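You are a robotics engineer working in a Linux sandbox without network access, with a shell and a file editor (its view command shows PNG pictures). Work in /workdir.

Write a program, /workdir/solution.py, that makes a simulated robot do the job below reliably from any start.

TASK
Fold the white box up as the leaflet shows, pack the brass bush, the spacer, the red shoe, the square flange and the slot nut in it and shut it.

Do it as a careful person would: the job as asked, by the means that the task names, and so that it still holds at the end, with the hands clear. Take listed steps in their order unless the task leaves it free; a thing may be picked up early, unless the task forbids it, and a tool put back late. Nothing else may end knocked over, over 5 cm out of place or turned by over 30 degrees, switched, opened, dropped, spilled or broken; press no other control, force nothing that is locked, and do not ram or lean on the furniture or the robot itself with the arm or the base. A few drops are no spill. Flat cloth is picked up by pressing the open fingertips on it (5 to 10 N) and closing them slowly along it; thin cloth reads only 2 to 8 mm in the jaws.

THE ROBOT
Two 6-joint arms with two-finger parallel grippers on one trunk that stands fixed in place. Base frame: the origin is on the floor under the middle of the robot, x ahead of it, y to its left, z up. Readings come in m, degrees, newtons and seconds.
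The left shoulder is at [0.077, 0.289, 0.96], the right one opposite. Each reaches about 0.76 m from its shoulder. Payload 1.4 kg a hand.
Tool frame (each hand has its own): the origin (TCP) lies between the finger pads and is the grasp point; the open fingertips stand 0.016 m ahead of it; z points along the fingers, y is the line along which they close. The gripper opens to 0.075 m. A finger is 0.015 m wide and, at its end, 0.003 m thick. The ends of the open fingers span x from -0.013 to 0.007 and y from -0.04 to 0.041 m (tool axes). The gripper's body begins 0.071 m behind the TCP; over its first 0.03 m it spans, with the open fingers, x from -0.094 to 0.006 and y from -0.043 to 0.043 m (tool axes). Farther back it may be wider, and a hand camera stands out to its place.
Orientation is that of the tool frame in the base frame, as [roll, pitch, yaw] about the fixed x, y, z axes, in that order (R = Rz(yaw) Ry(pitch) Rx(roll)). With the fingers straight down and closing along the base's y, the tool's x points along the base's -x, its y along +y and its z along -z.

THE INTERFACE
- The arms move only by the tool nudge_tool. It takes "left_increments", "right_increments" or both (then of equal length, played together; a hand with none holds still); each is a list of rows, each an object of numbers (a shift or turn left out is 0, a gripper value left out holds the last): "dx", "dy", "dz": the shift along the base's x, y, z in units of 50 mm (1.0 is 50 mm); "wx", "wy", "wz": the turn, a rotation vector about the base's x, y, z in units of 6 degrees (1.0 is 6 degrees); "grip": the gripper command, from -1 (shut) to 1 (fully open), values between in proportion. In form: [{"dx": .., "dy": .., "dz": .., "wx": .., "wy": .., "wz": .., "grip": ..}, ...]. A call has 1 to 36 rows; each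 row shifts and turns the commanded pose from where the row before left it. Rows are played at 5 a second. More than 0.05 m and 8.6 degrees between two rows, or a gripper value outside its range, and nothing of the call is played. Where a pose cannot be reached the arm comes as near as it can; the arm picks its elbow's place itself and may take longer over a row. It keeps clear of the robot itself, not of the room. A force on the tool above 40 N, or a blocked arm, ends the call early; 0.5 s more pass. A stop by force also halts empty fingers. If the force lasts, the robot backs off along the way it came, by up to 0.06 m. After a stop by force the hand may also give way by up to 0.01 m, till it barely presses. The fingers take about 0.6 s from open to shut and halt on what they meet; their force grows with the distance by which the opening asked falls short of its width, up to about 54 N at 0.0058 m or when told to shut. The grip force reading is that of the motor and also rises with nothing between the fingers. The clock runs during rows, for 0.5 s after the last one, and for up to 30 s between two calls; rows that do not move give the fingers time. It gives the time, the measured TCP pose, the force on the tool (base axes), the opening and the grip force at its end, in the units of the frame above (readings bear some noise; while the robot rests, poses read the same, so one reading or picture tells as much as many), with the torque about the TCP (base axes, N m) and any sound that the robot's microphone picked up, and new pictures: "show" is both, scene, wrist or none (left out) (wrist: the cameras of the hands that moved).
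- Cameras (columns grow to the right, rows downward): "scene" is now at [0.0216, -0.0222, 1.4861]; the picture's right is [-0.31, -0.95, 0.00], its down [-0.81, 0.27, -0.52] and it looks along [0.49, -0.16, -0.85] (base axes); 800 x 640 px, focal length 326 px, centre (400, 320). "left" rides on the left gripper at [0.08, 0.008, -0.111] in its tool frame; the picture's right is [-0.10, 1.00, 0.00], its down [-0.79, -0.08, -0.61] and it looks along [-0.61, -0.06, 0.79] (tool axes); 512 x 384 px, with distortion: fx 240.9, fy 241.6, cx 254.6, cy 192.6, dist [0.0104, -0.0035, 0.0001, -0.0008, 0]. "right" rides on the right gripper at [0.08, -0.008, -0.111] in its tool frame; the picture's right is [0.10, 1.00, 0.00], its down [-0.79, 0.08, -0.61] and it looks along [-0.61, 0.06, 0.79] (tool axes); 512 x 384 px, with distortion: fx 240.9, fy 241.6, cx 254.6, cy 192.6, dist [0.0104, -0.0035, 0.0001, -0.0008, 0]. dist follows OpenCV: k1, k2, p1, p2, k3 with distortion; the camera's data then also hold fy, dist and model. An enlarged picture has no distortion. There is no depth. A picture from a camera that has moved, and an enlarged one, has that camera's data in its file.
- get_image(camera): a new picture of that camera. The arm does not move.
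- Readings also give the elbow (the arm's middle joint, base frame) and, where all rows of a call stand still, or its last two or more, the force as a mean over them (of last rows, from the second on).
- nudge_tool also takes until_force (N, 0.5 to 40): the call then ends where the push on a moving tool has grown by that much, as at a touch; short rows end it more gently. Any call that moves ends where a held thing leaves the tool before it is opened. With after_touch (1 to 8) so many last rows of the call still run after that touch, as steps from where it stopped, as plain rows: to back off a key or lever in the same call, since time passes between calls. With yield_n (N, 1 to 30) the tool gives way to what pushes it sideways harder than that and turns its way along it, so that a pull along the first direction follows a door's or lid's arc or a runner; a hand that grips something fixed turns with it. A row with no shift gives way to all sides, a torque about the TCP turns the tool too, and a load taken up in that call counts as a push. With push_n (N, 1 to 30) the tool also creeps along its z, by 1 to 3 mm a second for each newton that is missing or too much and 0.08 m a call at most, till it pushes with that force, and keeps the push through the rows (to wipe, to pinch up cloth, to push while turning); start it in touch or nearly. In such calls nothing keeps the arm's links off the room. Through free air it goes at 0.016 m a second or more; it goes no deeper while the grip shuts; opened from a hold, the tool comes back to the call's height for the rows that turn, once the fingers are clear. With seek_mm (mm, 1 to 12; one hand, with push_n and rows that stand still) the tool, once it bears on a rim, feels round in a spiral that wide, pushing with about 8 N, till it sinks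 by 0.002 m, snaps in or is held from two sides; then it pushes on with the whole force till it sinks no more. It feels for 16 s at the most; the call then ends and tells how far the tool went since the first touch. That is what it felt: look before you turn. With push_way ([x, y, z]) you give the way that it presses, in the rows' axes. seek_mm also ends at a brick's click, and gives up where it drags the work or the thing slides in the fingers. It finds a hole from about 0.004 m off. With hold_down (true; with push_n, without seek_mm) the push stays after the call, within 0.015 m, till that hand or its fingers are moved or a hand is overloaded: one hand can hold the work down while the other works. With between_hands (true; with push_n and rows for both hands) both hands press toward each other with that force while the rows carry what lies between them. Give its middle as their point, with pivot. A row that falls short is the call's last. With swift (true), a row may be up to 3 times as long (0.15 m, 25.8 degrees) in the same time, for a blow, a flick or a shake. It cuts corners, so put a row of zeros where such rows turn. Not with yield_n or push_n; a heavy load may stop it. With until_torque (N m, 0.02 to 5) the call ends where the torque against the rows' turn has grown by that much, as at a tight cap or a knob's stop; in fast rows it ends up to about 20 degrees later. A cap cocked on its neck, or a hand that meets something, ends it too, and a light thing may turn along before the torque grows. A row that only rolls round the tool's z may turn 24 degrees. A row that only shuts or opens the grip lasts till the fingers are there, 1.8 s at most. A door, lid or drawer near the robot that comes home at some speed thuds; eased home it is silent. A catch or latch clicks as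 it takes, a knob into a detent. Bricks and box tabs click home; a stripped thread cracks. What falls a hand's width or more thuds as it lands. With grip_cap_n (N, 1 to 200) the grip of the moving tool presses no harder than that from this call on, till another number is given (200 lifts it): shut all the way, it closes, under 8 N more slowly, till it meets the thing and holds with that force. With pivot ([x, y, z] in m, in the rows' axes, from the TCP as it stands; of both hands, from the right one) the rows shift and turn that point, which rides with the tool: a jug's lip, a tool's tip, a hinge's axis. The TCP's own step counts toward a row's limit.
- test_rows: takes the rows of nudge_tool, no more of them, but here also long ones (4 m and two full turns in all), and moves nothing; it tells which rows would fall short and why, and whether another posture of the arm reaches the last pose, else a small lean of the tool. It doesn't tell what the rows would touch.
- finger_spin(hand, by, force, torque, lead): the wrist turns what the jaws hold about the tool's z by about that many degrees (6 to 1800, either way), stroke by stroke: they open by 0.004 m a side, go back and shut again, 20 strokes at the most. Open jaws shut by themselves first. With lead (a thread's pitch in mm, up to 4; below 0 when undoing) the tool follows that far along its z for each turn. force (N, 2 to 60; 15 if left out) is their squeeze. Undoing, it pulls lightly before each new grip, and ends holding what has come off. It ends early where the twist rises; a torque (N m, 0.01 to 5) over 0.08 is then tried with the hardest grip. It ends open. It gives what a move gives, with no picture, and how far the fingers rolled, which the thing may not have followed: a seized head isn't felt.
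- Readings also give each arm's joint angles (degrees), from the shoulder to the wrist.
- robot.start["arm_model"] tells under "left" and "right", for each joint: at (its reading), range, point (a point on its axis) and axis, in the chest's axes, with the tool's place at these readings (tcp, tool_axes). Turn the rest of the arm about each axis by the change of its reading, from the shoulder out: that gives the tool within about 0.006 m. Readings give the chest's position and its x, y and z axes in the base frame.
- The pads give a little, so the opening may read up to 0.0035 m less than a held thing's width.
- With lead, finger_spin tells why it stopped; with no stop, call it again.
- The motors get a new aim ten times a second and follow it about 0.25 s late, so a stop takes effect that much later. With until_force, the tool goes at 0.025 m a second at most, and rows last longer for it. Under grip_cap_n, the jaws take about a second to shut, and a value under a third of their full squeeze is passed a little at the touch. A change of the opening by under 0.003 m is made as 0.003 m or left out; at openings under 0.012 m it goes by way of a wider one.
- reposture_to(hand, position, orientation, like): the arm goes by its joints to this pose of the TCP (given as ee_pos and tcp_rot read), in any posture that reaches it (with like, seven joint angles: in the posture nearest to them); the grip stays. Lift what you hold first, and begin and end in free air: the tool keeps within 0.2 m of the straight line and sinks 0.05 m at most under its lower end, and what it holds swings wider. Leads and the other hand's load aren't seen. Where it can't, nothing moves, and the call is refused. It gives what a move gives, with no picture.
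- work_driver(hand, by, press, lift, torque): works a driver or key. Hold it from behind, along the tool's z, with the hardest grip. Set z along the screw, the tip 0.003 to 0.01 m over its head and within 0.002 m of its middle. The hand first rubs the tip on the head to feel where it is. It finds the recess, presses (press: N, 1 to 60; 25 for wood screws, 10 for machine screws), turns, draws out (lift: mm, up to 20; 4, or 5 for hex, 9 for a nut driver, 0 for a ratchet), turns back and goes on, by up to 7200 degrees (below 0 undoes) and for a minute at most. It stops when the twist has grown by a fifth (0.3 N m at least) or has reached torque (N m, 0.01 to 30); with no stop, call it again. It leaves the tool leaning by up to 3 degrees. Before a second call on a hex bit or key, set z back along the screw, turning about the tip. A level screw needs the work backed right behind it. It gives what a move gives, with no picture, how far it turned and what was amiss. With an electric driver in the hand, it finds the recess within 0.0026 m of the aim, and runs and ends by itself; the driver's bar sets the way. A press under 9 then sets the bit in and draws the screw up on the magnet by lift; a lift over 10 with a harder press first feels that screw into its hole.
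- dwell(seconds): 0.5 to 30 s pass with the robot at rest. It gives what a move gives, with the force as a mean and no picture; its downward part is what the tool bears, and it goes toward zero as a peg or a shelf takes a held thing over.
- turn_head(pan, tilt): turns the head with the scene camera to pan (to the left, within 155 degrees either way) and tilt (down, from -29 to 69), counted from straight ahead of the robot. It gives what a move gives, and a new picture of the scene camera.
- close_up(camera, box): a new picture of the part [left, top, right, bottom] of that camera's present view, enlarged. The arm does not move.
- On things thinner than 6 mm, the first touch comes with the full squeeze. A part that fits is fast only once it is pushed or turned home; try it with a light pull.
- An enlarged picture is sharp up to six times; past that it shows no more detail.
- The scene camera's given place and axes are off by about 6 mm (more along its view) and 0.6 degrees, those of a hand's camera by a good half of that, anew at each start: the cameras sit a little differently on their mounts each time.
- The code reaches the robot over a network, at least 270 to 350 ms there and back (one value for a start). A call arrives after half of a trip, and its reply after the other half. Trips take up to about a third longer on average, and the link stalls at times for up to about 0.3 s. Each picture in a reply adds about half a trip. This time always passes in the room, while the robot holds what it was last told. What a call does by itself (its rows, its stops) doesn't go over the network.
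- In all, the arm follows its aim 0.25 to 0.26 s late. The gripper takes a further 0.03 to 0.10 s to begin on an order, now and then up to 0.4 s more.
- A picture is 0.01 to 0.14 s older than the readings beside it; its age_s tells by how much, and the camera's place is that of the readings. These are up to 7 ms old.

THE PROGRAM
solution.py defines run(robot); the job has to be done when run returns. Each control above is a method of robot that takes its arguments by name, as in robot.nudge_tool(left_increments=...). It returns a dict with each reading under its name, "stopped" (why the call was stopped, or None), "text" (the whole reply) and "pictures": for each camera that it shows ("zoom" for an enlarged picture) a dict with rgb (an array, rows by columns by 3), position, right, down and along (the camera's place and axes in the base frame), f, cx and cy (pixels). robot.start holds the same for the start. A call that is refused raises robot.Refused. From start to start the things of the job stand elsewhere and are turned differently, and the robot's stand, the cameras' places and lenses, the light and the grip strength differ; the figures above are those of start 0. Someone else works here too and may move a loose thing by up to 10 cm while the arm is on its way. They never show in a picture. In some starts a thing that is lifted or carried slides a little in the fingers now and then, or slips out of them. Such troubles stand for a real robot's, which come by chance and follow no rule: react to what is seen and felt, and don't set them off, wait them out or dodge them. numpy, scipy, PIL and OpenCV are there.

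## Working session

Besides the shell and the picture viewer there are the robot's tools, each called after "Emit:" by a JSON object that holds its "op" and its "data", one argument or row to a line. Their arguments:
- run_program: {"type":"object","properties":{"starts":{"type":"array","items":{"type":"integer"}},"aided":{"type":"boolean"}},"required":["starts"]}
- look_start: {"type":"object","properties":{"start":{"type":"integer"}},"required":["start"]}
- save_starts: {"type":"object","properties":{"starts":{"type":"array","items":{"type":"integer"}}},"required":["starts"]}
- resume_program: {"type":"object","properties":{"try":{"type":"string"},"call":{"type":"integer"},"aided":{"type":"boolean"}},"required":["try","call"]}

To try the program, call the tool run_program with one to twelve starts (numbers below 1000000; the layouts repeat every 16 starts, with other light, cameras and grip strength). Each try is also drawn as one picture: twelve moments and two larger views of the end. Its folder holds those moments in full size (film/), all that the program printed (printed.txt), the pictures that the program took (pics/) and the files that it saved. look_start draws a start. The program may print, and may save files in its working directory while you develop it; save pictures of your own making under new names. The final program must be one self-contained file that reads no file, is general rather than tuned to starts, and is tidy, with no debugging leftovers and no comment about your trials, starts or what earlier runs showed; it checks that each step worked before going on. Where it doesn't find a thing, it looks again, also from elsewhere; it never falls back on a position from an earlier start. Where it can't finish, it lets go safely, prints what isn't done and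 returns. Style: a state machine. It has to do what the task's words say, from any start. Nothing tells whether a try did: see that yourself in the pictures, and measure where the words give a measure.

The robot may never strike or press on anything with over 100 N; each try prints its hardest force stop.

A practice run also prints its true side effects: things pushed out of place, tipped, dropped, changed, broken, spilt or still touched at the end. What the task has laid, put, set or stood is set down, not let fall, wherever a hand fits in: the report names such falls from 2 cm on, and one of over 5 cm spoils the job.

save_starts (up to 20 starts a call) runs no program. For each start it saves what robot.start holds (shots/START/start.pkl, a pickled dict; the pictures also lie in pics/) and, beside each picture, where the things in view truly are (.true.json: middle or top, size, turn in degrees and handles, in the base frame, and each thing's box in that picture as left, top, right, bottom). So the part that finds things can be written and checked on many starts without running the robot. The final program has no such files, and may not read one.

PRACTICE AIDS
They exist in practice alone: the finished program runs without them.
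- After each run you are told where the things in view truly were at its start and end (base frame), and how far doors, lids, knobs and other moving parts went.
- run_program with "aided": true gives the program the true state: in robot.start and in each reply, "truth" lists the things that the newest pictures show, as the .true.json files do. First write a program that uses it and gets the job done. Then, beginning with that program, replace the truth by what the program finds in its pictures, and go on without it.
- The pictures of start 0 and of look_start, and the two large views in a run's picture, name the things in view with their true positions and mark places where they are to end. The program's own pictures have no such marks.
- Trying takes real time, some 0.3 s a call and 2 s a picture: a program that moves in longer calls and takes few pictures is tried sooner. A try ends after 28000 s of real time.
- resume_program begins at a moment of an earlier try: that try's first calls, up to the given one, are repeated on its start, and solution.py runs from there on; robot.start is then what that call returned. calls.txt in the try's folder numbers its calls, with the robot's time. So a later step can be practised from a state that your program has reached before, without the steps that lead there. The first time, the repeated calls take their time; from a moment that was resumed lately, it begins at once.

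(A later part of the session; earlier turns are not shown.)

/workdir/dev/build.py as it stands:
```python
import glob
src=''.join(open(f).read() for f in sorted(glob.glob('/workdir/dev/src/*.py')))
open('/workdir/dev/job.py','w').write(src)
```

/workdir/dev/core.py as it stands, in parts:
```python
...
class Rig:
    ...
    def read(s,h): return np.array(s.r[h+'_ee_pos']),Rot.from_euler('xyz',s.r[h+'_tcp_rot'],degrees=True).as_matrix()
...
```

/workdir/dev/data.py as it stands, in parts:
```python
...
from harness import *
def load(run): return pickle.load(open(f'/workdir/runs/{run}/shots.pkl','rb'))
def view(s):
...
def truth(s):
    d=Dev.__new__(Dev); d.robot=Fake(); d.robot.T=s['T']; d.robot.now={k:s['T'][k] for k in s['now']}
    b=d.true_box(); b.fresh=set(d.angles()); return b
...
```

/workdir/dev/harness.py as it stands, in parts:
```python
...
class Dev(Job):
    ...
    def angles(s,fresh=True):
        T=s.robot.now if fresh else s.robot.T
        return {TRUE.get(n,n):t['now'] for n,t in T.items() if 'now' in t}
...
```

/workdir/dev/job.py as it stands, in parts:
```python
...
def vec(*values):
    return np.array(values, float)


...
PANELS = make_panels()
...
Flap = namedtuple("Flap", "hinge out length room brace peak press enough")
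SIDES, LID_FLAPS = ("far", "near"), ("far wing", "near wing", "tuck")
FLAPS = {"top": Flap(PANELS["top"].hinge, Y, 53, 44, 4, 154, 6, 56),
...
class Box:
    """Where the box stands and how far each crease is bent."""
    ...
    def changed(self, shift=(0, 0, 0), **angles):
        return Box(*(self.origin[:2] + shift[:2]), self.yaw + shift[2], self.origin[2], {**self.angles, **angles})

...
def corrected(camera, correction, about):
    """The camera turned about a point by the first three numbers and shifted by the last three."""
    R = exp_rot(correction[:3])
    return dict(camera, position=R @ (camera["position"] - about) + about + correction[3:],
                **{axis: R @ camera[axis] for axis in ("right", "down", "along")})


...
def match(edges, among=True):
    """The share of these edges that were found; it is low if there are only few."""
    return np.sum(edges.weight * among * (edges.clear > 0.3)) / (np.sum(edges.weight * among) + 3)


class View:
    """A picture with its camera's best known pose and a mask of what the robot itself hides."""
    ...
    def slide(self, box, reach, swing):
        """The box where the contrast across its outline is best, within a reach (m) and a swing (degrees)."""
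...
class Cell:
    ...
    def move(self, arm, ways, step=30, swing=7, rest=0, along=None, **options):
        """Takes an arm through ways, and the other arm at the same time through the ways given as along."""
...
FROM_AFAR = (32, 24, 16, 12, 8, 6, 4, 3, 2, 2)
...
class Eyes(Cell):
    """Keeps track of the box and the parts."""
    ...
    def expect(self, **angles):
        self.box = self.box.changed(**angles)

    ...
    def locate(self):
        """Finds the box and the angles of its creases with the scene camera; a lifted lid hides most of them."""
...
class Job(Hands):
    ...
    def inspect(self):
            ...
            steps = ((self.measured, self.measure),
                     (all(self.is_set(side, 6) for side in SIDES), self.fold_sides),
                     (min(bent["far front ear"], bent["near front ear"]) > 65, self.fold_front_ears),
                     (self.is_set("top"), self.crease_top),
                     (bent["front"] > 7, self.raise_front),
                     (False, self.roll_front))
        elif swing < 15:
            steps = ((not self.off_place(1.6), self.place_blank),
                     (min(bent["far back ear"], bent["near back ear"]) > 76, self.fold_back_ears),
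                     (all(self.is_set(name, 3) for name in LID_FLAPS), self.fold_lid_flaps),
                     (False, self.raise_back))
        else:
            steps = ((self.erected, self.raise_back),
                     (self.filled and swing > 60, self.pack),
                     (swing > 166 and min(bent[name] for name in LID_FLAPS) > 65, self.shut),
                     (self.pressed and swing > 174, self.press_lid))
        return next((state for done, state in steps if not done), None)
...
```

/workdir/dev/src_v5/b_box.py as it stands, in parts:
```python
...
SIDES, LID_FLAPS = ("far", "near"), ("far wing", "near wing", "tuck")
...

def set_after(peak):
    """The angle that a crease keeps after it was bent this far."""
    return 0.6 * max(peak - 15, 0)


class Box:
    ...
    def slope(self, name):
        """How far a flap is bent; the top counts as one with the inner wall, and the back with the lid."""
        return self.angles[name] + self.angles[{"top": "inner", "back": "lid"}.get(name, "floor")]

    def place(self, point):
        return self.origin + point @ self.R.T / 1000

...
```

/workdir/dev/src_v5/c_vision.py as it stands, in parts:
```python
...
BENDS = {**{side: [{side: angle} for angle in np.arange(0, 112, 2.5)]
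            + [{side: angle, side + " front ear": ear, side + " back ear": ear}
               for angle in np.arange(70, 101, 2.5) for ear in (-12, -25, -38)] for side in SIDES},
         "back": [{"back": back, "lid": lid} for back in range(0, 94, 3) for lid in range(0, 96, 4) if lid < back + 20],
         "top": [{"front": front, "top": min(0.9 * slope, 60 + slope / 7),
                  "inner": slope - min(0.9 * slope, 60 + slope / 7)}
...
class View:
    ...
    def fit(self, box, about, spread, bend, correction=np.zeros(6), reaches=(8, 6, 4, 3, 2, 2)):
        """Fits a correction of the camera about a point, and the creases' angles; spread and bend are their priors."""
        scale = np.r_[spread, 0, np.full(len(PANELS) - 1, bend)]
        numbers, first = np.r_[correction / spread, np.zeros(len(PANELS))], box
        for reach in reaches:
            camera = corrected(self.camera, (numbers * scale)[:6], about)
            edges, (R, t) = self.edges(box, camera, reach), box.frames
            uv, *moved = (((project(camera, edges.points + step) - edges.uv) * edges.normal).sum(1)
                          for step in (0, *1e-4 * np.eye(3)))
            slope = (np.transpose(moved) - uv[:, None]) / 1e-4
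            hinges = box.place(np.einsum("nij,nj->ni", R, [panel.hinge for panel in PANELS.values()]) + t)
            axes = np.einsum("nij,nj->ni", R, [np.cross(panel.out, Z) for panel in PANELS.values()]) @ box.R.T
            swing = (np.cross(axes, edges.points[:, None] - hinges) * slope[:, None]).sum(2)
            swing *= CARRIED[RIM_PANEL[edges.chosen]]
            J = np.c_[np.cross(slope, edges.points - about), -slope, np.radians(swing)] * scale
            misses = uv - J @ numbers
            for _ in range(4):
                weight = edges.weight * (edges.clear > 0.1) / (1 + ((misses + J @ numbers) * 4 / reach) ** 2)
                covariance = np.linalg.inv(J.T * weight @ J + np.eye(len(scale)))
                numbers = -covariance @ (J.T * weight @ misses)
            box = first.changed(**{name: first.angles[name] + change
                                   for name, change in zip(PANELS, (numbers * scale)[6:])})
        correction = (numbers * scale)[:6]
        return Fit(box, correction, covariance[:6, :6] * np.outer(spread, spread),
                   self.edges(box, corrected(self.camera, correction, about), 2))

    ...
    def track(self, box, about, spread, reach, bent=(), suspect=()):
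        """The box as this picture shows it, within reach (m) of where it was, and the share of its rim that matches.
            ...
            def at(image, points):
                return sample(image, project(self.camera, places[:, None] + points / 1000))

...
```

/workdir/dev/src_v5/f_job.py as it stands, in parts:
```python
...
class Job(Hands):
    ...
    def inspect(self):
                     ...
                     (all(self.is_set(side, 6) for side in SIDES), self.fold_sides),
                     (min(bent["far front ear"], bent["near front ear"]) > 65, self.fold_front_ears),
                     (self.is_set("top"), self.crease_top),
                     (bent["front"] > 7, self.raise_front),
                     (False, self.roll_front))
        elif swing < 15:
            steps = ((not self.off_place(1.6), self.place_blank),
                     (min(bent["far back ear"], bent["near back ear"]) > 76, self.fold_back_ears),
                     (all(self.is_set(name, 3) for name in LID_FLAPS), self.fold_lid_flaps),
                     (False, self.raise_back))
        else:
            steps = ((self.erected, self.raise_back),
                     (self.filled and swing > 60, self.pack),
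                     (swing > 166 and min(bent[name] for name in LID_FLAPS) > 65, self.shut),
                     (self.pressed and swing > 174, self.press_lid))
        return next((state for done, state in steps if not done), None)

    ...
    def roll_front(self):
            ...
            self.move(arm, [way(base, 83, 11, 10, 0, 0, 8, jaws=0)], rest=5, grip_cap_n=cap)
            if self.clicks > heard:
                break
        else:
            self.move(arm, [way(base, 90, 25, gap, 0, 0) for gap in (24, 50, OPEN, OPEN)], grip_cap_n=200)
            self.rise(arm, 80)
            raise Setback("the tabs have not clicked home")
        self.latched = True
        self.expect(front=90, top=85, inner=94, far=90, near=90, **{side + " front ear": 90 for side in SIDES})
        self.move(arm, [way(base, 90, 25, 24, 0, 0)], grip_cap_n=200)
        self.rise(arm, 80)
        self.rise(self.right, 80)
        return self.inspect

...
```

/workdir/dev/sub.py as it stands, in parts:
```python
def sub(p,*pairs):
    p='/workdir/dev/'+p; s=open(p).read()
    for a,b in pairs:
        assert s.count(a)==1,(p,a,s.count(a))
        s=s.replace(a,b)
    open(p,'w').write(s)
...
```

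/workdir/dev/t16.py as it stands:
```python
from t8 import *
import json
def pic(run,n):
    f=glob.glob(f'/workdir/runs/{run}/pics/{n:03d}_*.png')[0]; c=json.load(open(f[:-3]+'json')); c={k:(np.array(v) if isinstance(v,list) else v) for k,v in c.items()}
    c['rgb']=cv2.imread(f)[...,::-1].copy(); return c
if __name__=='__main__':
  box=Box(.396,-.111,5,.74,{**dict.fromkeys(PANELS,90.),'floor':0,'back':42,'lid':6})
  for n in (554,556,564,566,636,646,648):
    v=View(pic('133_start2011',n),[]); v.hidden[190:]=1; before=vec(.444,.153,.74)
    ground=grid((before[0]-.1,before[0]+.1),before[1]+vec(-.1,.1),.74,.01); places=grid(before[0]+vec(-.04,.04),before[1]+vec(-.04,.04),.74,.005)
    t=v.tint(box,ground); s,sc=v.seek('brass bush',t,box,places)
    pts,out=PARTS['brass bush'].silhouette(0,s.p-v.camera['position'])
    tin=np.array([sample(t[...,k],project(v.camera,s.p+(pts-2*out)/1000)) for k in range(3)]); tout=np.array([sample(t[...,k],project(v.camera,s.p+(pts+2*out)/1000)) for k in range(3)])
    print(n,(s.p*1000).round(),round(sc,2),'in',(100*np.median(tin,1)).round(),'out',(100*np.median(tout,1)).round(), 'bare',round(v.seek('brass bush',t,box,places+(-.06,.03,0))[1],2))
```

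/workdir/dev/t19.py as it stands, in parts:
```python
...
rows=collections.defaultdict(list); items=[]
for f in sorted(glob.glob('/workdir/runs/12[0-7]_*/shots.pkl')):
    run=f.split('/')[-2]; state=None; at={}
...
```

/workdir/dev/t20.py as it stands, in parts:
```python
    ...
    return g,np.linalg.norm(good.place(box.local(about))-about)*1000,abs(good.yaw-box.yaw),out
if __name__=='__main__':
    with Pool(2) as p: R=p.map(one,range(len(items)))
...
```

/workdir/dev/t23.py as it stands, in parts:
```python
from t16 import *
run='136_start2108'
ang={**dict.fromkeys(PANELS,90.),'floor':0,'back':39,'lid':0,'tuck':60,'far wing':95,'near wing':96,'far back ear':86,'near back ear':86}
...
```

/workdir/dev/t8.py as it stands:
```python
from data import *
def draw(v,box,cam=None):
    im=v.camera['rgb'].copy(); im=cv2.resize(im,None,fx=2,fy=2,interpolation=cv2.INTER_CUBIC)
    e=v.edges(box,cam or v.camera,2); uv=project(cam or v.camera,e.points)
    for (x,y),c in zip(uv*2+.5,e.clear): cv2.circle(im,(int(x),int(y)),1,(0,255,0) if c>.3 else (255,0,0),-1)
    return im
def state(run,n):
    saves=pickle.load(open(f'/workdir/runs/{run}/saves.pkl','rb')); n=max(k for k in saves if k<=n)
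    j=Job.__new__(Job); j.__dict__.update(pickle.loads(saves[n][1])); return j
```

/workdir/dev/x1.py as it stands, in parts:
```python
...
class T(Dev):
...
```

View /workdir/tmp/a.png

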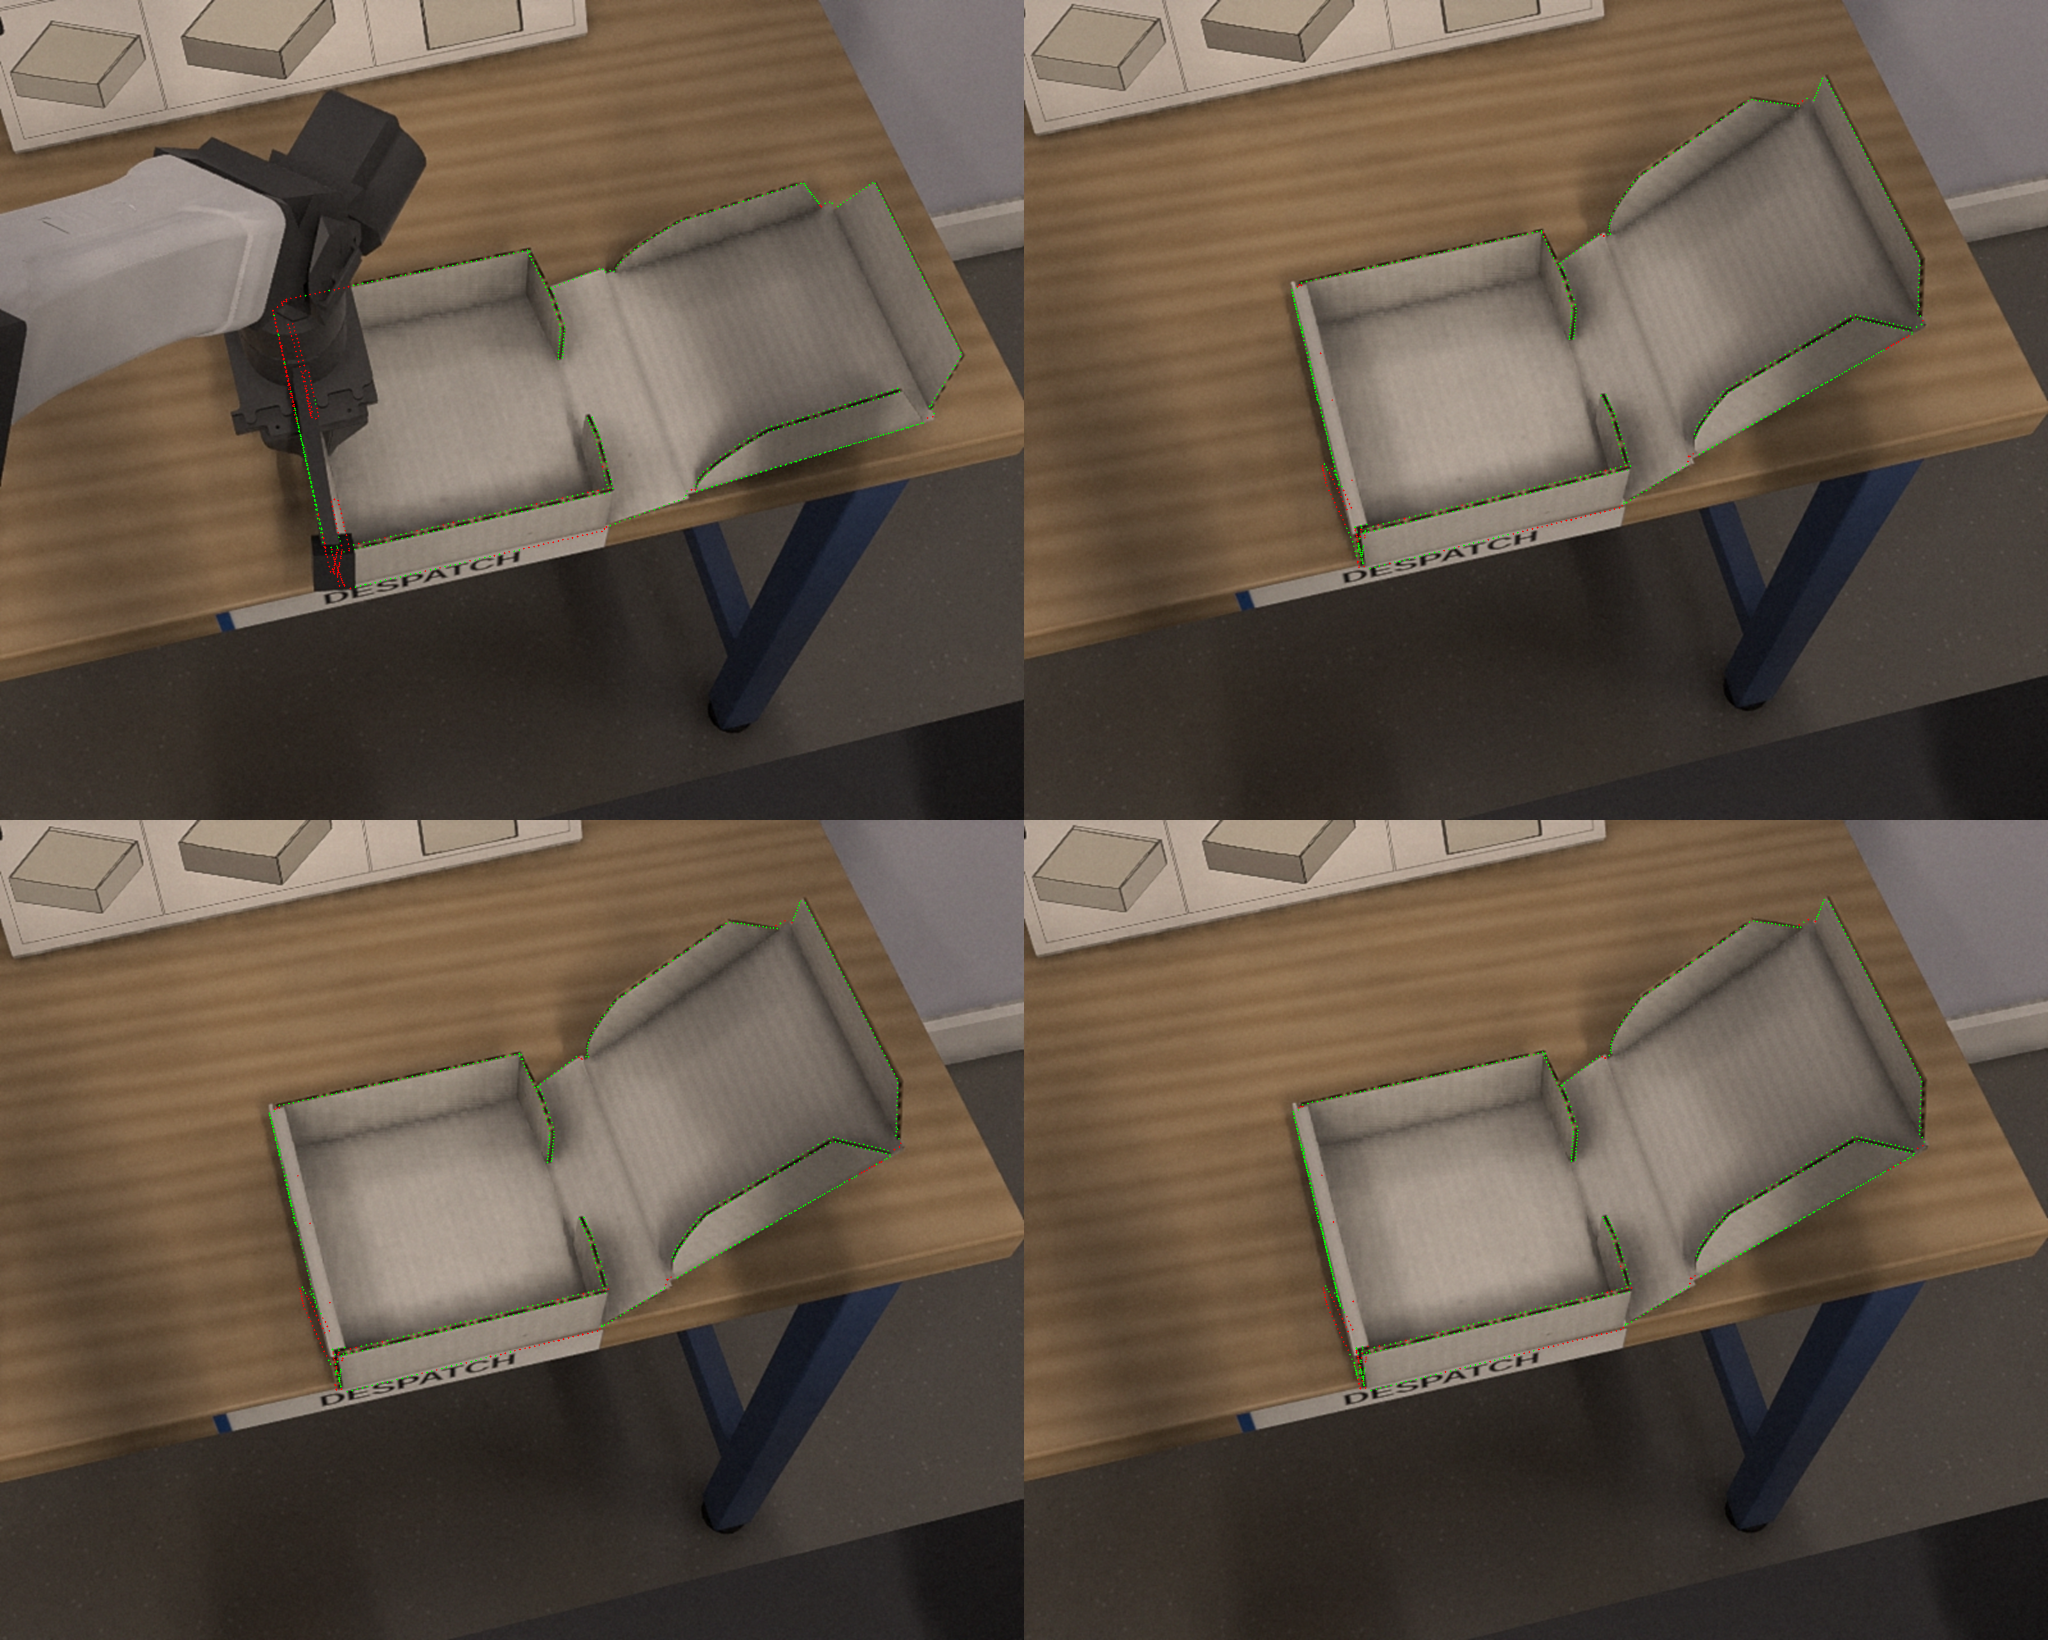

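```bash
cd /workdir/dev; cat > t24.py <<'E'
from t16 import *
run='136_start2108'
ns=sorted(int(os.path.basename(f)[:3]) for f in glob.glob(f'/workdir/runs/{run}/pics/*_zoom.png'))
def centre(c):
    h,w=c['rgb'].shape[:2]; r=c['along']+c['right']*(w/2-c['cx'])/c['f']+c['down']*(h/2-c['cy'])/c['f']; return c['position']+r*(.74-c['position'][2])/r[2]
print([(n,*(centre(pic(run,n))[:2]*1000).round().astype(int).tolist()) for n in ns if n>380 and n<575 or n>628]); print(ns[:6])
e=Eyes.__new__(Eyes); e.scene_error=np.zeros(6); e.scene=pic(run,ns[0])
q=[]
e.box_view=lambda: View(corrected(pic(run,q.pop(0)),e.scene_error,e.scene['position']),[])
view=View(pic(run,ns[0]),[]); e.box=Box(.477,-.137,-15,.74)
fit=view.fit(view.slide(e.box,.03,6),e.box.origin,vec(12,12,40,12,12,20)/1000,1,reaches=FROM_AFAR[2:]); eye=view.camera['position']
shift=corrected(view.camera,fit.correction,e.box.origin)['position']-eye
e.scene_error=np.r_[fit.correction[:2],0,0,0,np.clip(shift[2],-.018,.018)]; e.table=.74-shift[2]+e.scene_error[5]; print(match(fit.edges),e.scene_error*1000,e.table)
ang={**dict.fromkeys(PANELS,90.),'top':85,'inner':94,'floor':0,'back':0,'lid':0,'tuck':55,'far wing':95,'near wing':96,'far back ear':86,'near back ear':86}
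e.box=Box(.434,-.107,1,e.table,ang)
def show(t): print(t,SHARES,(e.box.origin*1000).round(),round(e.box.yaw,1),{SHORT.get(k,k):round(a) for k,a in e.box.angles.items()}); SHARES.clear()
q[:]=[534]*3; e.locate(); show(534)
b=e.box
for dx,dy,dw in ((0,0,0),(.01,0,0),(-.01,0,0),(0,.015,0),(0,-.015,0),(0,0,4),(0,0,-4)):
    e.box=b.changed((dx,dy,dw),back=42,lid=4); q[:]=[559,560,561]
    try: e.locate()
    except Setback: print('FAIL')
    show((dx,dy,dw))
pickle.dump((e.scene_error,e.table,b.origin,b.yaw,b.angles),open('/workdir/tmp/e.pkl','wb'))
E
python3 t24.py
```

```text
[(382, 451, -159), (407, 448, -155), (447, 454, -157), (460, 458, -151), (469, 440, -159), (500, 434, -161), (534, 433, -153), (547, 434, -154), (559, 420, -155), (560, 420, -155), (561, 422, -154), (562, 422, -154), (563, 422, -154), (564, 421, -153), (565, 421, -153), (566, 421, -153), (567, 421, -154), (568, 421, -154), (569, 421, -154), (570, 421, -154), (571, 421, -154), (572, 421, -154), (573, 421, -154), (574, 421, -154), (629, 421, -154), (630, 421, -154), (632, 421, -154), (633, 421, -154)]
[6, 7, 30, 31, 32, 44]
0.9966505882722386 [3.9 0.7 0.  0.  0.  2.7] 0.74
534 [0.92] [ 432. -106.  740.] 1.9 {'floor': 0, 'front': 88, 'top': 85, 'inner': 91, 'back': 0, 'lid': 0, 'tuck': 60, 'far': 91, 'fF': 90, 'fB': 83, 'fW': 101, 'near': 88, 'nF': 87, 'nB': 87, 'nW': 97}
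(0, 0, 0) [0.88] [ 429. -104.  740.] 1.6 {'floor': 0, 'front': 89, 'top': 84, 'inner': 91, 'back': 43, 'lid': -4, 'tuck': 60, 'far': 88, 'fF': 90, 'fB': 86, 'fW': 97, 'near': 90, 'nF': 87, 'nB': 87, 'nW': 97}
(0.01, 0, 0) [0.88] [ 429. -104.  740.] 1.6 {'floor': 0, 'front': 89, 'top': 84, 'inner': 91, 'back': 43, 'lid': -4, 'tuck': 60, 'far': 88, 'fF': 90, 'fB': 86, 'fW': 97, 'near': 90, 'nF': 87, 'nB': 87, 'nW': 97}
(-0.01, 0, 0) [0.88] [ 429. -104.  740.] 1.6 {'floor': 0, 'front': 89, 'top': 84, 'inner': 91, 'back': 43, 'lid': -4, 'tuck': 60, 'far': 88, 'fF': 90, 'fB': 86, 'fW': 97, 'near': 90, 'nF': 87, 'nB': 87, 'nW': 97}
(0, 0.015, 0) [0.88] [ 428. -104.  740.] 1.6 {'floor': 0, 'front': 89, 'top': 84, 'inner': 91, 'back': 43, 'lid': -5, 'tuck': 60, 'far': 88, 'fF': 90, 'fB': 86, 'fW': 97, 'near': 90, 'nF': 87, 'nB': 87, 'nW': 97}
(0, -0.015, 0) [0.88] [ 428. -104.  740.] 1.6 {'floor': 0, 'front': 89, 'top': 84, 'inner': 91, 'back': 43, 'lid': -5, 'tuck': 60, 'far': 88, 'fF': 90, 'fB': 86, 'fW': 97, 'near': 90, 'nF': 87, 'nB': 87, 'nW': 97}
(0, 0, 4) [0.88] [ 428. -105.  740.] 1.6 {'floor': 0, 'front': 89, 'top': 84, 'inner': 91, 'back': 43, 'lid': -5, 'tuck': 60, 'far': 88, 'fF': 90, 'fB': 86, 'fW': 97, 'near': 90, 'nF': 87, 'nB': 87, 'nW': 97}
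(0, 0, -4) [0.88] [ 428. -105.  740.] 1.6 {'floor': 0, 'front': 89, 'top': 84, 'inner': 91, 'back': 43, 'lid': -5, 'tuck': 60, 'far': 88, 'fF': 90, 'fB': 86, 'fW': 97, 'near': 90, 'nF': 87, 'nB': 87, 'nW': 97}
```

```bash
cd /workdir/dev; cat > t25.py <<'E'
from t16 import *
run='136_start2108'
e=Eyes.__new__(Eyes); e.scene=pic(run,6); e.scene_error,e.table,o,yaw,ang=pickle.load(open('/workdir/tmp/e.pkl','rb'))
q=[]
def bv():
    n=q.pop(0); v=View(corrected(pic(run,n),e.scene_error,e.scene['position']),[])
    if n==547:
        h,w=v.hidden.shape; cv2.fillPoly(v.hidden,[(np.array([(0,180),(330,60),(450,160),(400,260),(400,450),(375,610),(295,610),(215,440),(0,520)])*w/1024).astype('i4')],1)
    return v
e.box_view=bv
def show(t): print(t,SHARES,(e.box.origin*1000).round()[:2],round(e.box.yaw,1),' '.join(f'{SHORT.get(k,k)}={a:.0f}' for k,a in e.box.angles.items())); SHARES.clear()
b=Box(*o[:2],yaw,e.table,ang); rng=np.random.default_rng(0)
for k in range(8):
    e.box=b.changed(rng.normal(0,1,3)*(.003,.003,1),back=18,lid=6); q[:]=[547]*3
    try: e.locate()
    except Setback: print('FAIL')
    show('547')
    if k%4==0: e.box=e.box.changed((-.013,0,0),near=72,far=106)
    e.expect(back=42,lid=4); q[:]=[559,560,561]
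    try: e.locate()
    except Setback: print('FAIL')
    show('   559')
E
python3 t25.py
```

```text
547 [0.89] [ 428. -105.] 0.9 floor=0 front=88 top=85 inner=91 back=16 lid=-6 tuck=60 far=88 fF=90 fB=83 fW=97 near=91 nF=87 nB=86 nW=97
   559 [0.61, 0.68, 0.88] [ 429. -104.] 1.6 floor=0 front=89 top=91 inner=97 back=41 lid=-2 tuck=60 far=89 fF=90 fB=86 fW=97 near=62 nF=83 nB=93 nW=97
547 [0.89] [ 428. -105.] 0.9 floor=0 front=88 top=85 inner=91 back=16 lid=-6 tuck=60 far=88 fF=90 fB=83 fW=97 near=91 nF=87 nB=86 nW=97
   559 [0.88] [ 429. -104.] 1.6 floor=0 front=89 top=84 inner=91 back=43 lid=-4 tuck=60 far=88 fF=90 fB=86 fW=97 near=90 nF=87 nB=87 nW=97
547 [0.79] [ 418. -106.] 0.8 floor=0 front=88 top=85 inner=91 back=44 lid=-33 tuck=64 far=76 fF=90 fB=87 fW=105 near=79 nF=87 nB=110 nW=96
FAIL
   559 [0.69, 0.61, 0.7] [ 419. -105.] 1.9 floor=0 front=89 top=84 inner=90 back=61 lid=-21 tuck=75 far=78 fF=83 fB=88 fW=104 near=75 nF=86 nB=107 nW=96
547 [0.89] [ 429. -105.] 0.9 floor=0 front=88 top=85 inner=91 back=16 lid=-6 tuck=60 far=88 fF=90 fB=83 fW=97 near=91 nF=87 nB=86 nW=97
   559 [0.88] [ 429. -104.] 1.6 floor=0 front=89 top=84 inner=91 back=43 lid=-4 tuck=60 far=88 fF=90 fB=86 fW=97 near=90 nF=87 nB=87 nW=97
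547 [0.89] [ 429. -105.] 0.9 floor=0 front=88 top=85 inner=91 back=16 lid=-6 tuck=60 far=88 fF=90 fB=83 fW=97 near=91 nF=87 nB=86 nW=97
   559 [0.63, 0.65, 0.87] [ 429. -105.] 1.6 floor=0 front=89 top=91 inner=97 back=42 lid=-3 tuck=60 far=89 fF=90 fB=86 fW=97 near=62 nF=83 nB=93 nW=97
547 [0.89] [ 429. -105.] 0.9 floor=0 front=88 top=85 inner=91 back=16 lid=-6 tuck=60 far=88 fF=90 fB=83 fW=97 near=91 nF=87 nB=86 nW=97
   559 [0.88] [ 429. -104.] 1.6 floor=0 front=89 top=84 inner=91 back=43 lid=-4 tuck=60 far=88 fF=90 fB=86 fW=97 near=90 nF=87 nB=87 nW=97
547 [0.89] [ 429. -105.] 0.9 floor=0 front=88 top=85 inner=91 back=16 lid=-6 tuck=60 far=88 fF=90 fB=83 fW=97 near=91 nF=87 nB=86 nW=97
   559 [0.88] [ 429. -104.] 1.6 floor=0 front=89 top=84 inner=91 back=43 lid=-4 tuck=60 far=88 fF=90 fB=86 fW=97 near=90 nF=87 nB=87 nW=97
547 [0.81] [ 418. -105.] 0.8 floor=0 front=88 top=85 inner=91 back=44 lid=-33 tuck=64 far=76 fF=90 fB=87 fW=105 near=79 nF=87 nB=91 nW=96
FAIL
   559 [0.7, 0.65, 0.72] [ 419. -105.] 1.5 floor=0 front=89 top=87 inner=94 back=64 lid=-23 tuck=70 far=76 fF=83 fB=89 fW=104 near=76 nF=83 nB=91 nW=95
```

```bash
cd /workdir/dev; rm -rf src_v6; cp -r src src_v6; python3 - <<'E'
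exec(open('/workdir/dev/sub.py').read())
sub('src/b_box.py',
('''def set_after(peak):''','''# The angles of the creases that are locked once the inner wall is rolled down over the ears.
TRAY = {"front": 89, "top": 86, "inner": 92, **{side + ear: 90 for side in SIDES for ear in ("", " front ear")}}


def set_after(peak):'''),
('''    def place(self, point):''','''    def loose(self):
        """For each panel whether its crease can move."""
        locked = TRAY if self.angles["front"] > 80 and self.slope("top") > 165 else ()
        return np.array([bool(panel.parent) and name not in locked for name, panel in PANELS.items()])

    def place(self, point):'''))
sub('src/c_vision.py',('scale = np.r_[spread, 0, np.full(len(PANELS) - 1, bend)]','scale = np.r_[spread, bend * box.loose()]'))
sub('src/f_job.py',('''self.expect(front=90, top=85, inner=94, far=90, near=90, **{side + " front ear": 90 for side in SIDES})''','self.expect(**TRAY)'))
E
python3 build.py; sed -i 's/^b=Box(\*o\[:2\],yaw,e.table,ang)/b=Box(*o[:2],yaw,e.table,{**ang,**TRAY})/; s/if k%4==0: e.box=e.box.changed((-.013,0,0),near=72,far=106)/if k%4==0: e.box=e.box.changed((-.013,0,0))/; s/range(8)/range(12)/' t25.py; python3 t25.py | cut -c1-150 | sed 's/floor=0 front=89 top=86 inner=92//'
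cat > t26.py <<'E'
from data import *
from multiprocessing import Pool
import re,collections
items=[]
for f in sorted(glob.glob('/workdir/runs/12[0-7]_*/shots.pkl')):
    run=f.split('/')[-2]; state=None; at={}
    for l in open(f.replace('shots.pkl','log.txt')):
        if l.startswith('=='): state=l.split()[1]
        m=re.match(r'(\d+) (by \w|locate) .*?\] \S+ \[(.*?)\]',l)
        if m and ',' not in m[3]: at[int(m[1])]=state
    for s in load(run):
        if s['n'] in at and s['box'] and s['box'][2]['front']>80 and s['box'][2]['top']+s['box'][2]['inner']>160 and not (at[s['n']]=='fold_lid_flaps'): items.append((run,s,at[s['n']]))
LOOSE=Box.loose
def one(k):
    run,s,state=items[k]; v=view(s); o,yaw,ang=s['box']; T=truth(s); out=[]
    for frozen in (0,1):
        Box.loose=LOOSE if frozen else (lambda b: np.arange(len(PANELS))>0)
        box=Box(*o[:2],yaw,o[2],{**ang,**(TRAY if frozen else {})})
        if s['kind']=='scene':
            bent=['back'] if box.slope('back')>15 else []
            suspect=['tuck'] if bent else [n for n in BENDS if n not in SIDES]
            b,share=v.track(box,box.origin,vec(2,2,40,8,8,1)/1000,.03,bent,suspect)
        else:
            c=v.camera; about=vec(*(c['position']+c['along']*.14)[:2],o[2]); b,share=v.track(box,about,vec(12,12,40,8,8,2)/1000,.024)
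        out.append([share,*(1000*(b.origin-T.origin)[:2]),b.yaw-T.yaw,b.slope('back')-T.slope('back'),*[b.angles[n] for n in TRAY]])
    return (s['kind'][0],state,int(ang['back']>10)+int(ang['lid']>30)),out
if __name__=='__main__':
    print(len(items))
    with Pool(2) as p: R=p.map(one,range(len(items)))
    G=collections.defaultdict(list)
    for k,o in R: G[k].append(o)
    np.set_printoptions(precision=2)
    for k,o in sorted(G.items()):
        o=np.array(o); print(k,len(o),'share min/med free',o[:,0,0].min().round(2),np.median(o[:,0,0]).round(2),'frozen',o[:,1,0].min().round(2),np.median(o[:,1,0]).round(2),'| maxdiff',np.abs(o[:,0,1:5]-o[:,1,1:5]).max(0).round(1),'rms',np.sqrt((o[:,:,1:3]**2).mean(0)).round(1).tolist(),np.median(o[:,0,5:],0).round())
E
OMP_NUM_THREADS=1 timeout 500 python3 t26.py
```

```text
547 [0.89] [ 428. -105.] 1.2  back=12 lid=-3 tuck=60 far=90 fF=90 fB=83 fW=96 near=90 nF=90 nB=87 nW=98
   559 [0.89] [ 429. -104.] 1.6  back=42 lid=-3 tuck=61 far=90 fF=90 fB=86 fW=98 near=90 nF=90 nB=88 nW=97
547 [0.89] [ 428. -105.] 1.2  back=12 lid=-3 tuck=60 far=90 fF=90 fB=83 fW=96 near=90 nF=90 nB=87 nW=98
   559 [0.89] [ 429. -104.] 1.6  back=42 lid=-3 tuck=61 far=90 fF=90 fB=86 fW=98 near=90 nF=90 nB=88 nW=97
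547 [0.89] [ 428. -105.] 1.2  back=12 lid=-3 tuck=60 far=90 fF=90 fB=83 fW=96 near=90 nF=90 nB=87 nW=98
   559 [0.89] [ 429. -104.] 1.6  back=42 lid=-3 tuck=61 far=90 fF=90 fB=86 fW=98 near=90 nF=90 nB=88 nW=97
547 [0.89] [ 428. -105.] 1.2  back=12 lid=-3 tuck=60 far=90 fF=90 fB=83 fW=96 near=90 nF=90 nB=87 nW=98
   559 [0.89] [ 429. -104.] 1.6  back=42 lid=-3 tuck=61 far=90 fF=90 fB=86 fW=98 near=90 nF=90 nB=88 nW=97
547 [0.89] [ 428. -105.] 1.2  back=12 lid=-3 tuck=60 far=90 fF=90 fB=83 fW=96 near=90 nF=90 nB=87 nW=98
   559 [0.89] [ 429. -104.] 1.6  back=42 lid=-3 tuck=61 far=90 fF=90 fB=86 fW=98 near=90 nF=90 nB=88 nW=97
547 [0.89] [ 428. -105.] 1.2  back=12 lid=-3 tuck=60 far=90 fF=90 fB=83 fW=96 near=90 nF=90 nB=87 nW=98
   559 [0.89] [ 429. -104.] 1.6  back=42 lid=-3 tuck=61 far=90 fF=90 fB=86 fW=98 near=90 nF=90 nB=88 nW=97
547 [0.89] [ 428. -105.] 1.2  back=12 lid=-3 tuck=60 far=90 fF=90 fB=83 fW=96 near=90 nF=90 nB=87 nW=98
   559 [0.89] [ 429. -104.] 1.6  back=42 lid=-3 tuck=61 far=90 fF=90 fB=86 fW=98 near=90 nF=90 nB=88 nW=97
547 [0.89] [ 428. -105.] 1.2  back=13 lid=-3 tuck=60 far=90 fF=90 fB=83 fW=97 near=90 nF=90 nB=87 nW=98
   559 [0.89] [ 429. -104.] 1.6  back=42 lid=-3 tuck=61 far=90 fF=90 fB=86 fW=98 near=90 nF=90 nB=88 nW=97
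547 [0.89] [ 428. -105.] 1.2  back=12 lid=-3 tuck=60 far=90 fF=90 fB=83 fW=96 near=90 nF=90 nB=87 nW=98
   559 [0.89] [ 429. -104.] 1.6  back=42 lid=-3 tuck=61 far=90 fF=90 fB=86 fW=98 near=90 nF=90 nB=88 nW=97
547 [0.89] [ 428. -105.] 1.2  back=12 lid=-3 tuck=60 far=90 fF=90 fB=83 fW=96 near=90 nF=90 nB=87 nW=98
   559 [0.89] [ 429. -104.] 1.6  back=42 lid=-3 tuck=61 far=90 fF=90 fB=86 fW=98 near=90 nF=90 nB=88 nW=97
547 [0.89] [ 428. -105.] 1.2  back=12 lid=-3 tuck=60 far=90 fF=90 fB=83 fW=96 near=90 nF=90 nB=87 nW=98
   559 [0.89] [ 429. -104.] 1.6  back=42 lid=-3 tuck=61 far=90 fF=90 fB=86 fW=98 near=90 nF=90 nB=88 nW=97
547 [0.89] [ 428. -105.] 1.2  back=12 lid=-3 tuck=60 far=90 fF=90 fB=83 fW=96 near=90 nF=90 nB=87 nW=98
   559 [0.89] [ 429. -104.] 1.6  back=42 lid=-3 tuck=61 far=90 fF=90 fB=86 fW=98 near=90 nF=90 nB=88 nW=97
259
('l', 'fold_back_ears', 0) 14 share min/med free 0.82 0.89 frozen 0.93 0.98 | maxdiff [4.9 6.3 0.4 1.6] rms [[5.1, 4.1], [3.8, 4.6]] [89. 90. 99. 90. 88. 89. 94.]
('l', 'place_blank', 0) 3 share min/med free 0.67 0.74 frozen 0.76 0.79 | maxdiff [1.  2.3 0.1 0.1] rms [[4.9, 5.6], [5.0, 6.1]] [95. 93. 98. 90. 83. 90. 89.]
('l', 'raise_back', 0) 3 share min/med free 0.9 0.95 frozen 0.89 0.97 | maxdiff [1.3 1.1 0.2 0.8] rms [[5.0, 3.2], [4.5, 2.7]] [89. 92. 97. 90. 84. 89. 87.]
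('l', 'shut', 0) 8 share min/med free 0.82 0.9 frozen 0.95 0.97 | maxdiff [4.  6.3 0.4 2.5] rms [[2.8, 5.5], [2.1, 5.2]] [89. 90. 98. 90. 84. 89. 85.]
('l', 'shut', 1) 3 share min/med free 0.85 0.95 frozen 0.97 0.97 | maxdiff [4.3 5.9 0.2 0.9] rms [[3.4, 2.6], [4.5, 3.1]] [88. 89. 99. 91. 83. 90. 87.]
('r', 'fold_back_ears', 0) 24 share min/med free 0.75 0.84 frozen 0.81 0.9 | maxdiff [0.4 2.9 0.2 5.8] rms [[3.9, 4.8], [3.9, 5.0]] [86. 88. 98. 90. 89. 91. 96.]
('r', 'raise_back', 0) 3 share min/med free 0.86 0.91 frozen 0.87 0.93 | maxdiff [0.8 0.8 0.2 0.5] rms [[5.2, 4.2], [5.1, 4.1]] [89. 92. 97. 88. 84. 90. 87.]
('r', 'shut', 0) 8 share min/med free 0.87 0.92 frozen 0.92 0.93 | maxdiff [0.7 1.1 0.2 0.5] rms [[2.6, 6.2], [2.4, 6.2]] [89. 91. 98. 88. 84. 91. 86.]
('s', 'inspect', 0) 120 share min/med free 0.89 0.94 frozen 0.9 0.97 | maxdiff [0.8 3.4 0.2 0.3] rms [[3.5, 4.4], [3.4, 4.3]] [89. 91. 98. 90. 84. 89. 87.]
('s', 'inspect', 1) 18 share min/med free 0.91 0.93 frozen 0.92 0.95 | maxdiff [0.6 0.5 0.1 0.4] rms [[4.1, 2.9], [4.2, 3.0]] [89. 90. 98. 90. 84. 89. 87.]
('s', 'inspect', 2) 22 share min/med free 0.85 0.92 frozen 0.92 0.94 | maxdiff [0.8 5.  0.1 8.1] rms [[3.0, 3.9], [3.1, 4.4]] [87. 92. 99. 90. 82. 90. 87.]
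('s', 'raise_back', 1) 3 share min/med free 0.97 0.97 frozen 0.96 0.97 | maxdiff [0.3 0.2 0.2 0.1] rms [[3.8, 3.1], [3.9, 3.1]] [89. 92. 97. 89. 84. 89. 87.]
('s', 'shut', 1) 8 share min/med free 0.92 0.95 frozen 0.9 0.95 | maxdiff [0.6 0.7 0.1 0.3] rms [[2.2, 5.2], [2.0, 5.2]] [89. 91. 98. 89. 84. 90. 86.]
('s', 'shut', 2) 22 share min/med free 0.87 0.9 frozen 0.87 0.92 | maxdiff [0.4 0.7 0.1 0.2] rms [[2.9, 4.7], [2.9, 4.5]] [90. 91. 98. 89. 84. 90. 87.]
```

```bash
cd /workdir/dev; cat > t27.py <<'E'
from t26 import *
sel=[k for k,(r,s,st) in enumerate(items) if (s['kind']=='scene' and s['box'][2]['lid']>30) or s['kind']=='left']
if __name__=='__main__':
    with Pool(2) as p: R=p.map(one,sel)
    D=collections.defaultdict(list)
    for k,(key,o) in zip(sel,R):
        run,s,st=items[k]; T=truth(s); o=np.array(o); D[key].append(o[1,1:5]-o[0,1:5])
        if key==('s','inspect',2): print(run,s['n'],'true',round(T.slope('back')),'free',round(T.slope('back')+o[0,4]),'frozen',round(T.slope('back')+o[1,4]),'y',o[:,2].round(1))
    for k,v in D.items(): print(k,np.mean(v,0).round(1),np.std(v,0).round(1))
E
OMP_NUM_THREADS=1 timeout 500 python3 t27.py
```

```text
120_start35 609 true 178 free 179 frozen 179 y [-1.8  1.1]
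120_start35 614 true 181 free 180 frozen 179 y [-1.8  0.8]
121_start42 595 true 179 free 179 frozen 179 y [-0.5 -0.5]
121_start42 600 true 181 free 179 frozen 179 y [-0.5 -0.5]
121_start43 611 true 180 free 180 frozen 180 y [0.7 0.4]
121_start43 616 true 181 free 179 frozen 179 y [1.  0.9]
121_start44 531 true 180 free 179 frozen 179 y [2.4 6.4]
121_start44 536 true 182 free 180 frozen 179 y [2.4 6.5]
121_start45 634 true 179 free 182 frozen 180 y [2.3 4.6]
121_start45 639 true 181 free 180 frozen 179 y [2.4 4.4]
122_start46 619 true 179 free 180 frozen 180 y [-0.1  2.2]
122_start46 624 true 181 free 180 frozen 179 y [-0.4  2.1]
122_start50 538 true 181 free 179 frozen 180 y [4.6 5.8]
122_start50 543 true 181 free 180 frozen 180 y [4.6 5.8]
122_start53 505 true 180 free 182 frozen 182 y [-9.4 -9.3]
122_start53 510 true 181 free 179 frozen 179 y [-9.3 -9.3]
127_start49 600 true 178 free 179 frozen 179 y [3.7 3.6]
127_start49 605 true 181 free 180 frozen 179 y [4.  3.7]
127_start54 631 true 180 free 190 frozen 182 y [-6.9 -1.8]
127_start54 636 true 182 free 180 frozen 179 y [-1.7 -1.9]
127_start55 738 true 179 free 179 frozen 179 y [-0.4  3.3]
127_start55 743 true 182 free 179 frozen 179 y [0.1 3.1]
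('l', 'fold_back_ears', 0) [-0.7  0.8 -0.   0.2] [1.7 1.8 0.1 0.6]
('l', 'shut', 0) [-0.4  0.8  0.1  0.6] [1.5 2.2 0.2 1. ]
('s', 'shut', 2) [ 0.1 -0.2  0.  -0.1] [0.1 0.3 0.  0.1]
('s', 'inspect', 2) [ 0.1  1.6  0.  -0.6] [0.4 1.7 0.  1.7]
('l', 'place_blank', 0) [-0.5  0.8 -0.  -0. ] [0.4 1.1 0.  0.1]
('l', 'raise_back', 0) [ 0.3 -0.4 -0.  -0.1] [0.7 0.5 0.1 0.5]
('l', 'shut', 1) [-1.8  2.1  0.1 -0.3] [1.8 2.7 0.1 0.5]
```

```bash
cd /workdir/dev; python3 build.py; awk 'length>120' job.py | wc -l; wc -l job.py; diff sol_v6.py job.py; ls ../runs | tail -15
```

```text
0
1875 job.py
367a368,371
> # The angles of the creases that are locked once the inner wall is rolled down over the ears.
> TRAY = {"front": 89, "top": 86, "inner": 92, **{side + ear: 90 for side in SIDES for ear in ("", " front ear")}}
> 
> 
391a396,400
>     def loose(self):
>         """For each panel whether its crease can move."""
>         locked = TRAY if self.angles["front"] > 80 and self.slope("top") > 165 else ()
>         return np.array([bool(panel.parent) and name not in locked for name, panel in PANELS.items()])
> 
623c632
<         scale = np.r_[spread, 0, np.full(len(PANELS) - 1, bend)]
---
>         scale = np.r_[spread, bend * box.loose()]
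1701c1710
<         self.expect(front=90, top=85, inner=94, far=90, near=90, **{side + " front ear": 90 for side in SIDES})
---
>         self.expect(**TRAY)
135_start2104
135_start2105
135_start2106
136_start2107
136_start2108
136_start2109
136_start2110
136_start2111
136_start2112
136_start2113
136_start2114
136_start2115
136_start2119
136_start2121
136_start2122
```

```bash
cd /workdir/dev; cp job.py ../solution.py; cp job.py sol_v7.py; cp -r src src_v7; python3 -c "import ast;ast.parse(open('/workdir/solution.py').read())"
```

```text
(no output)
```

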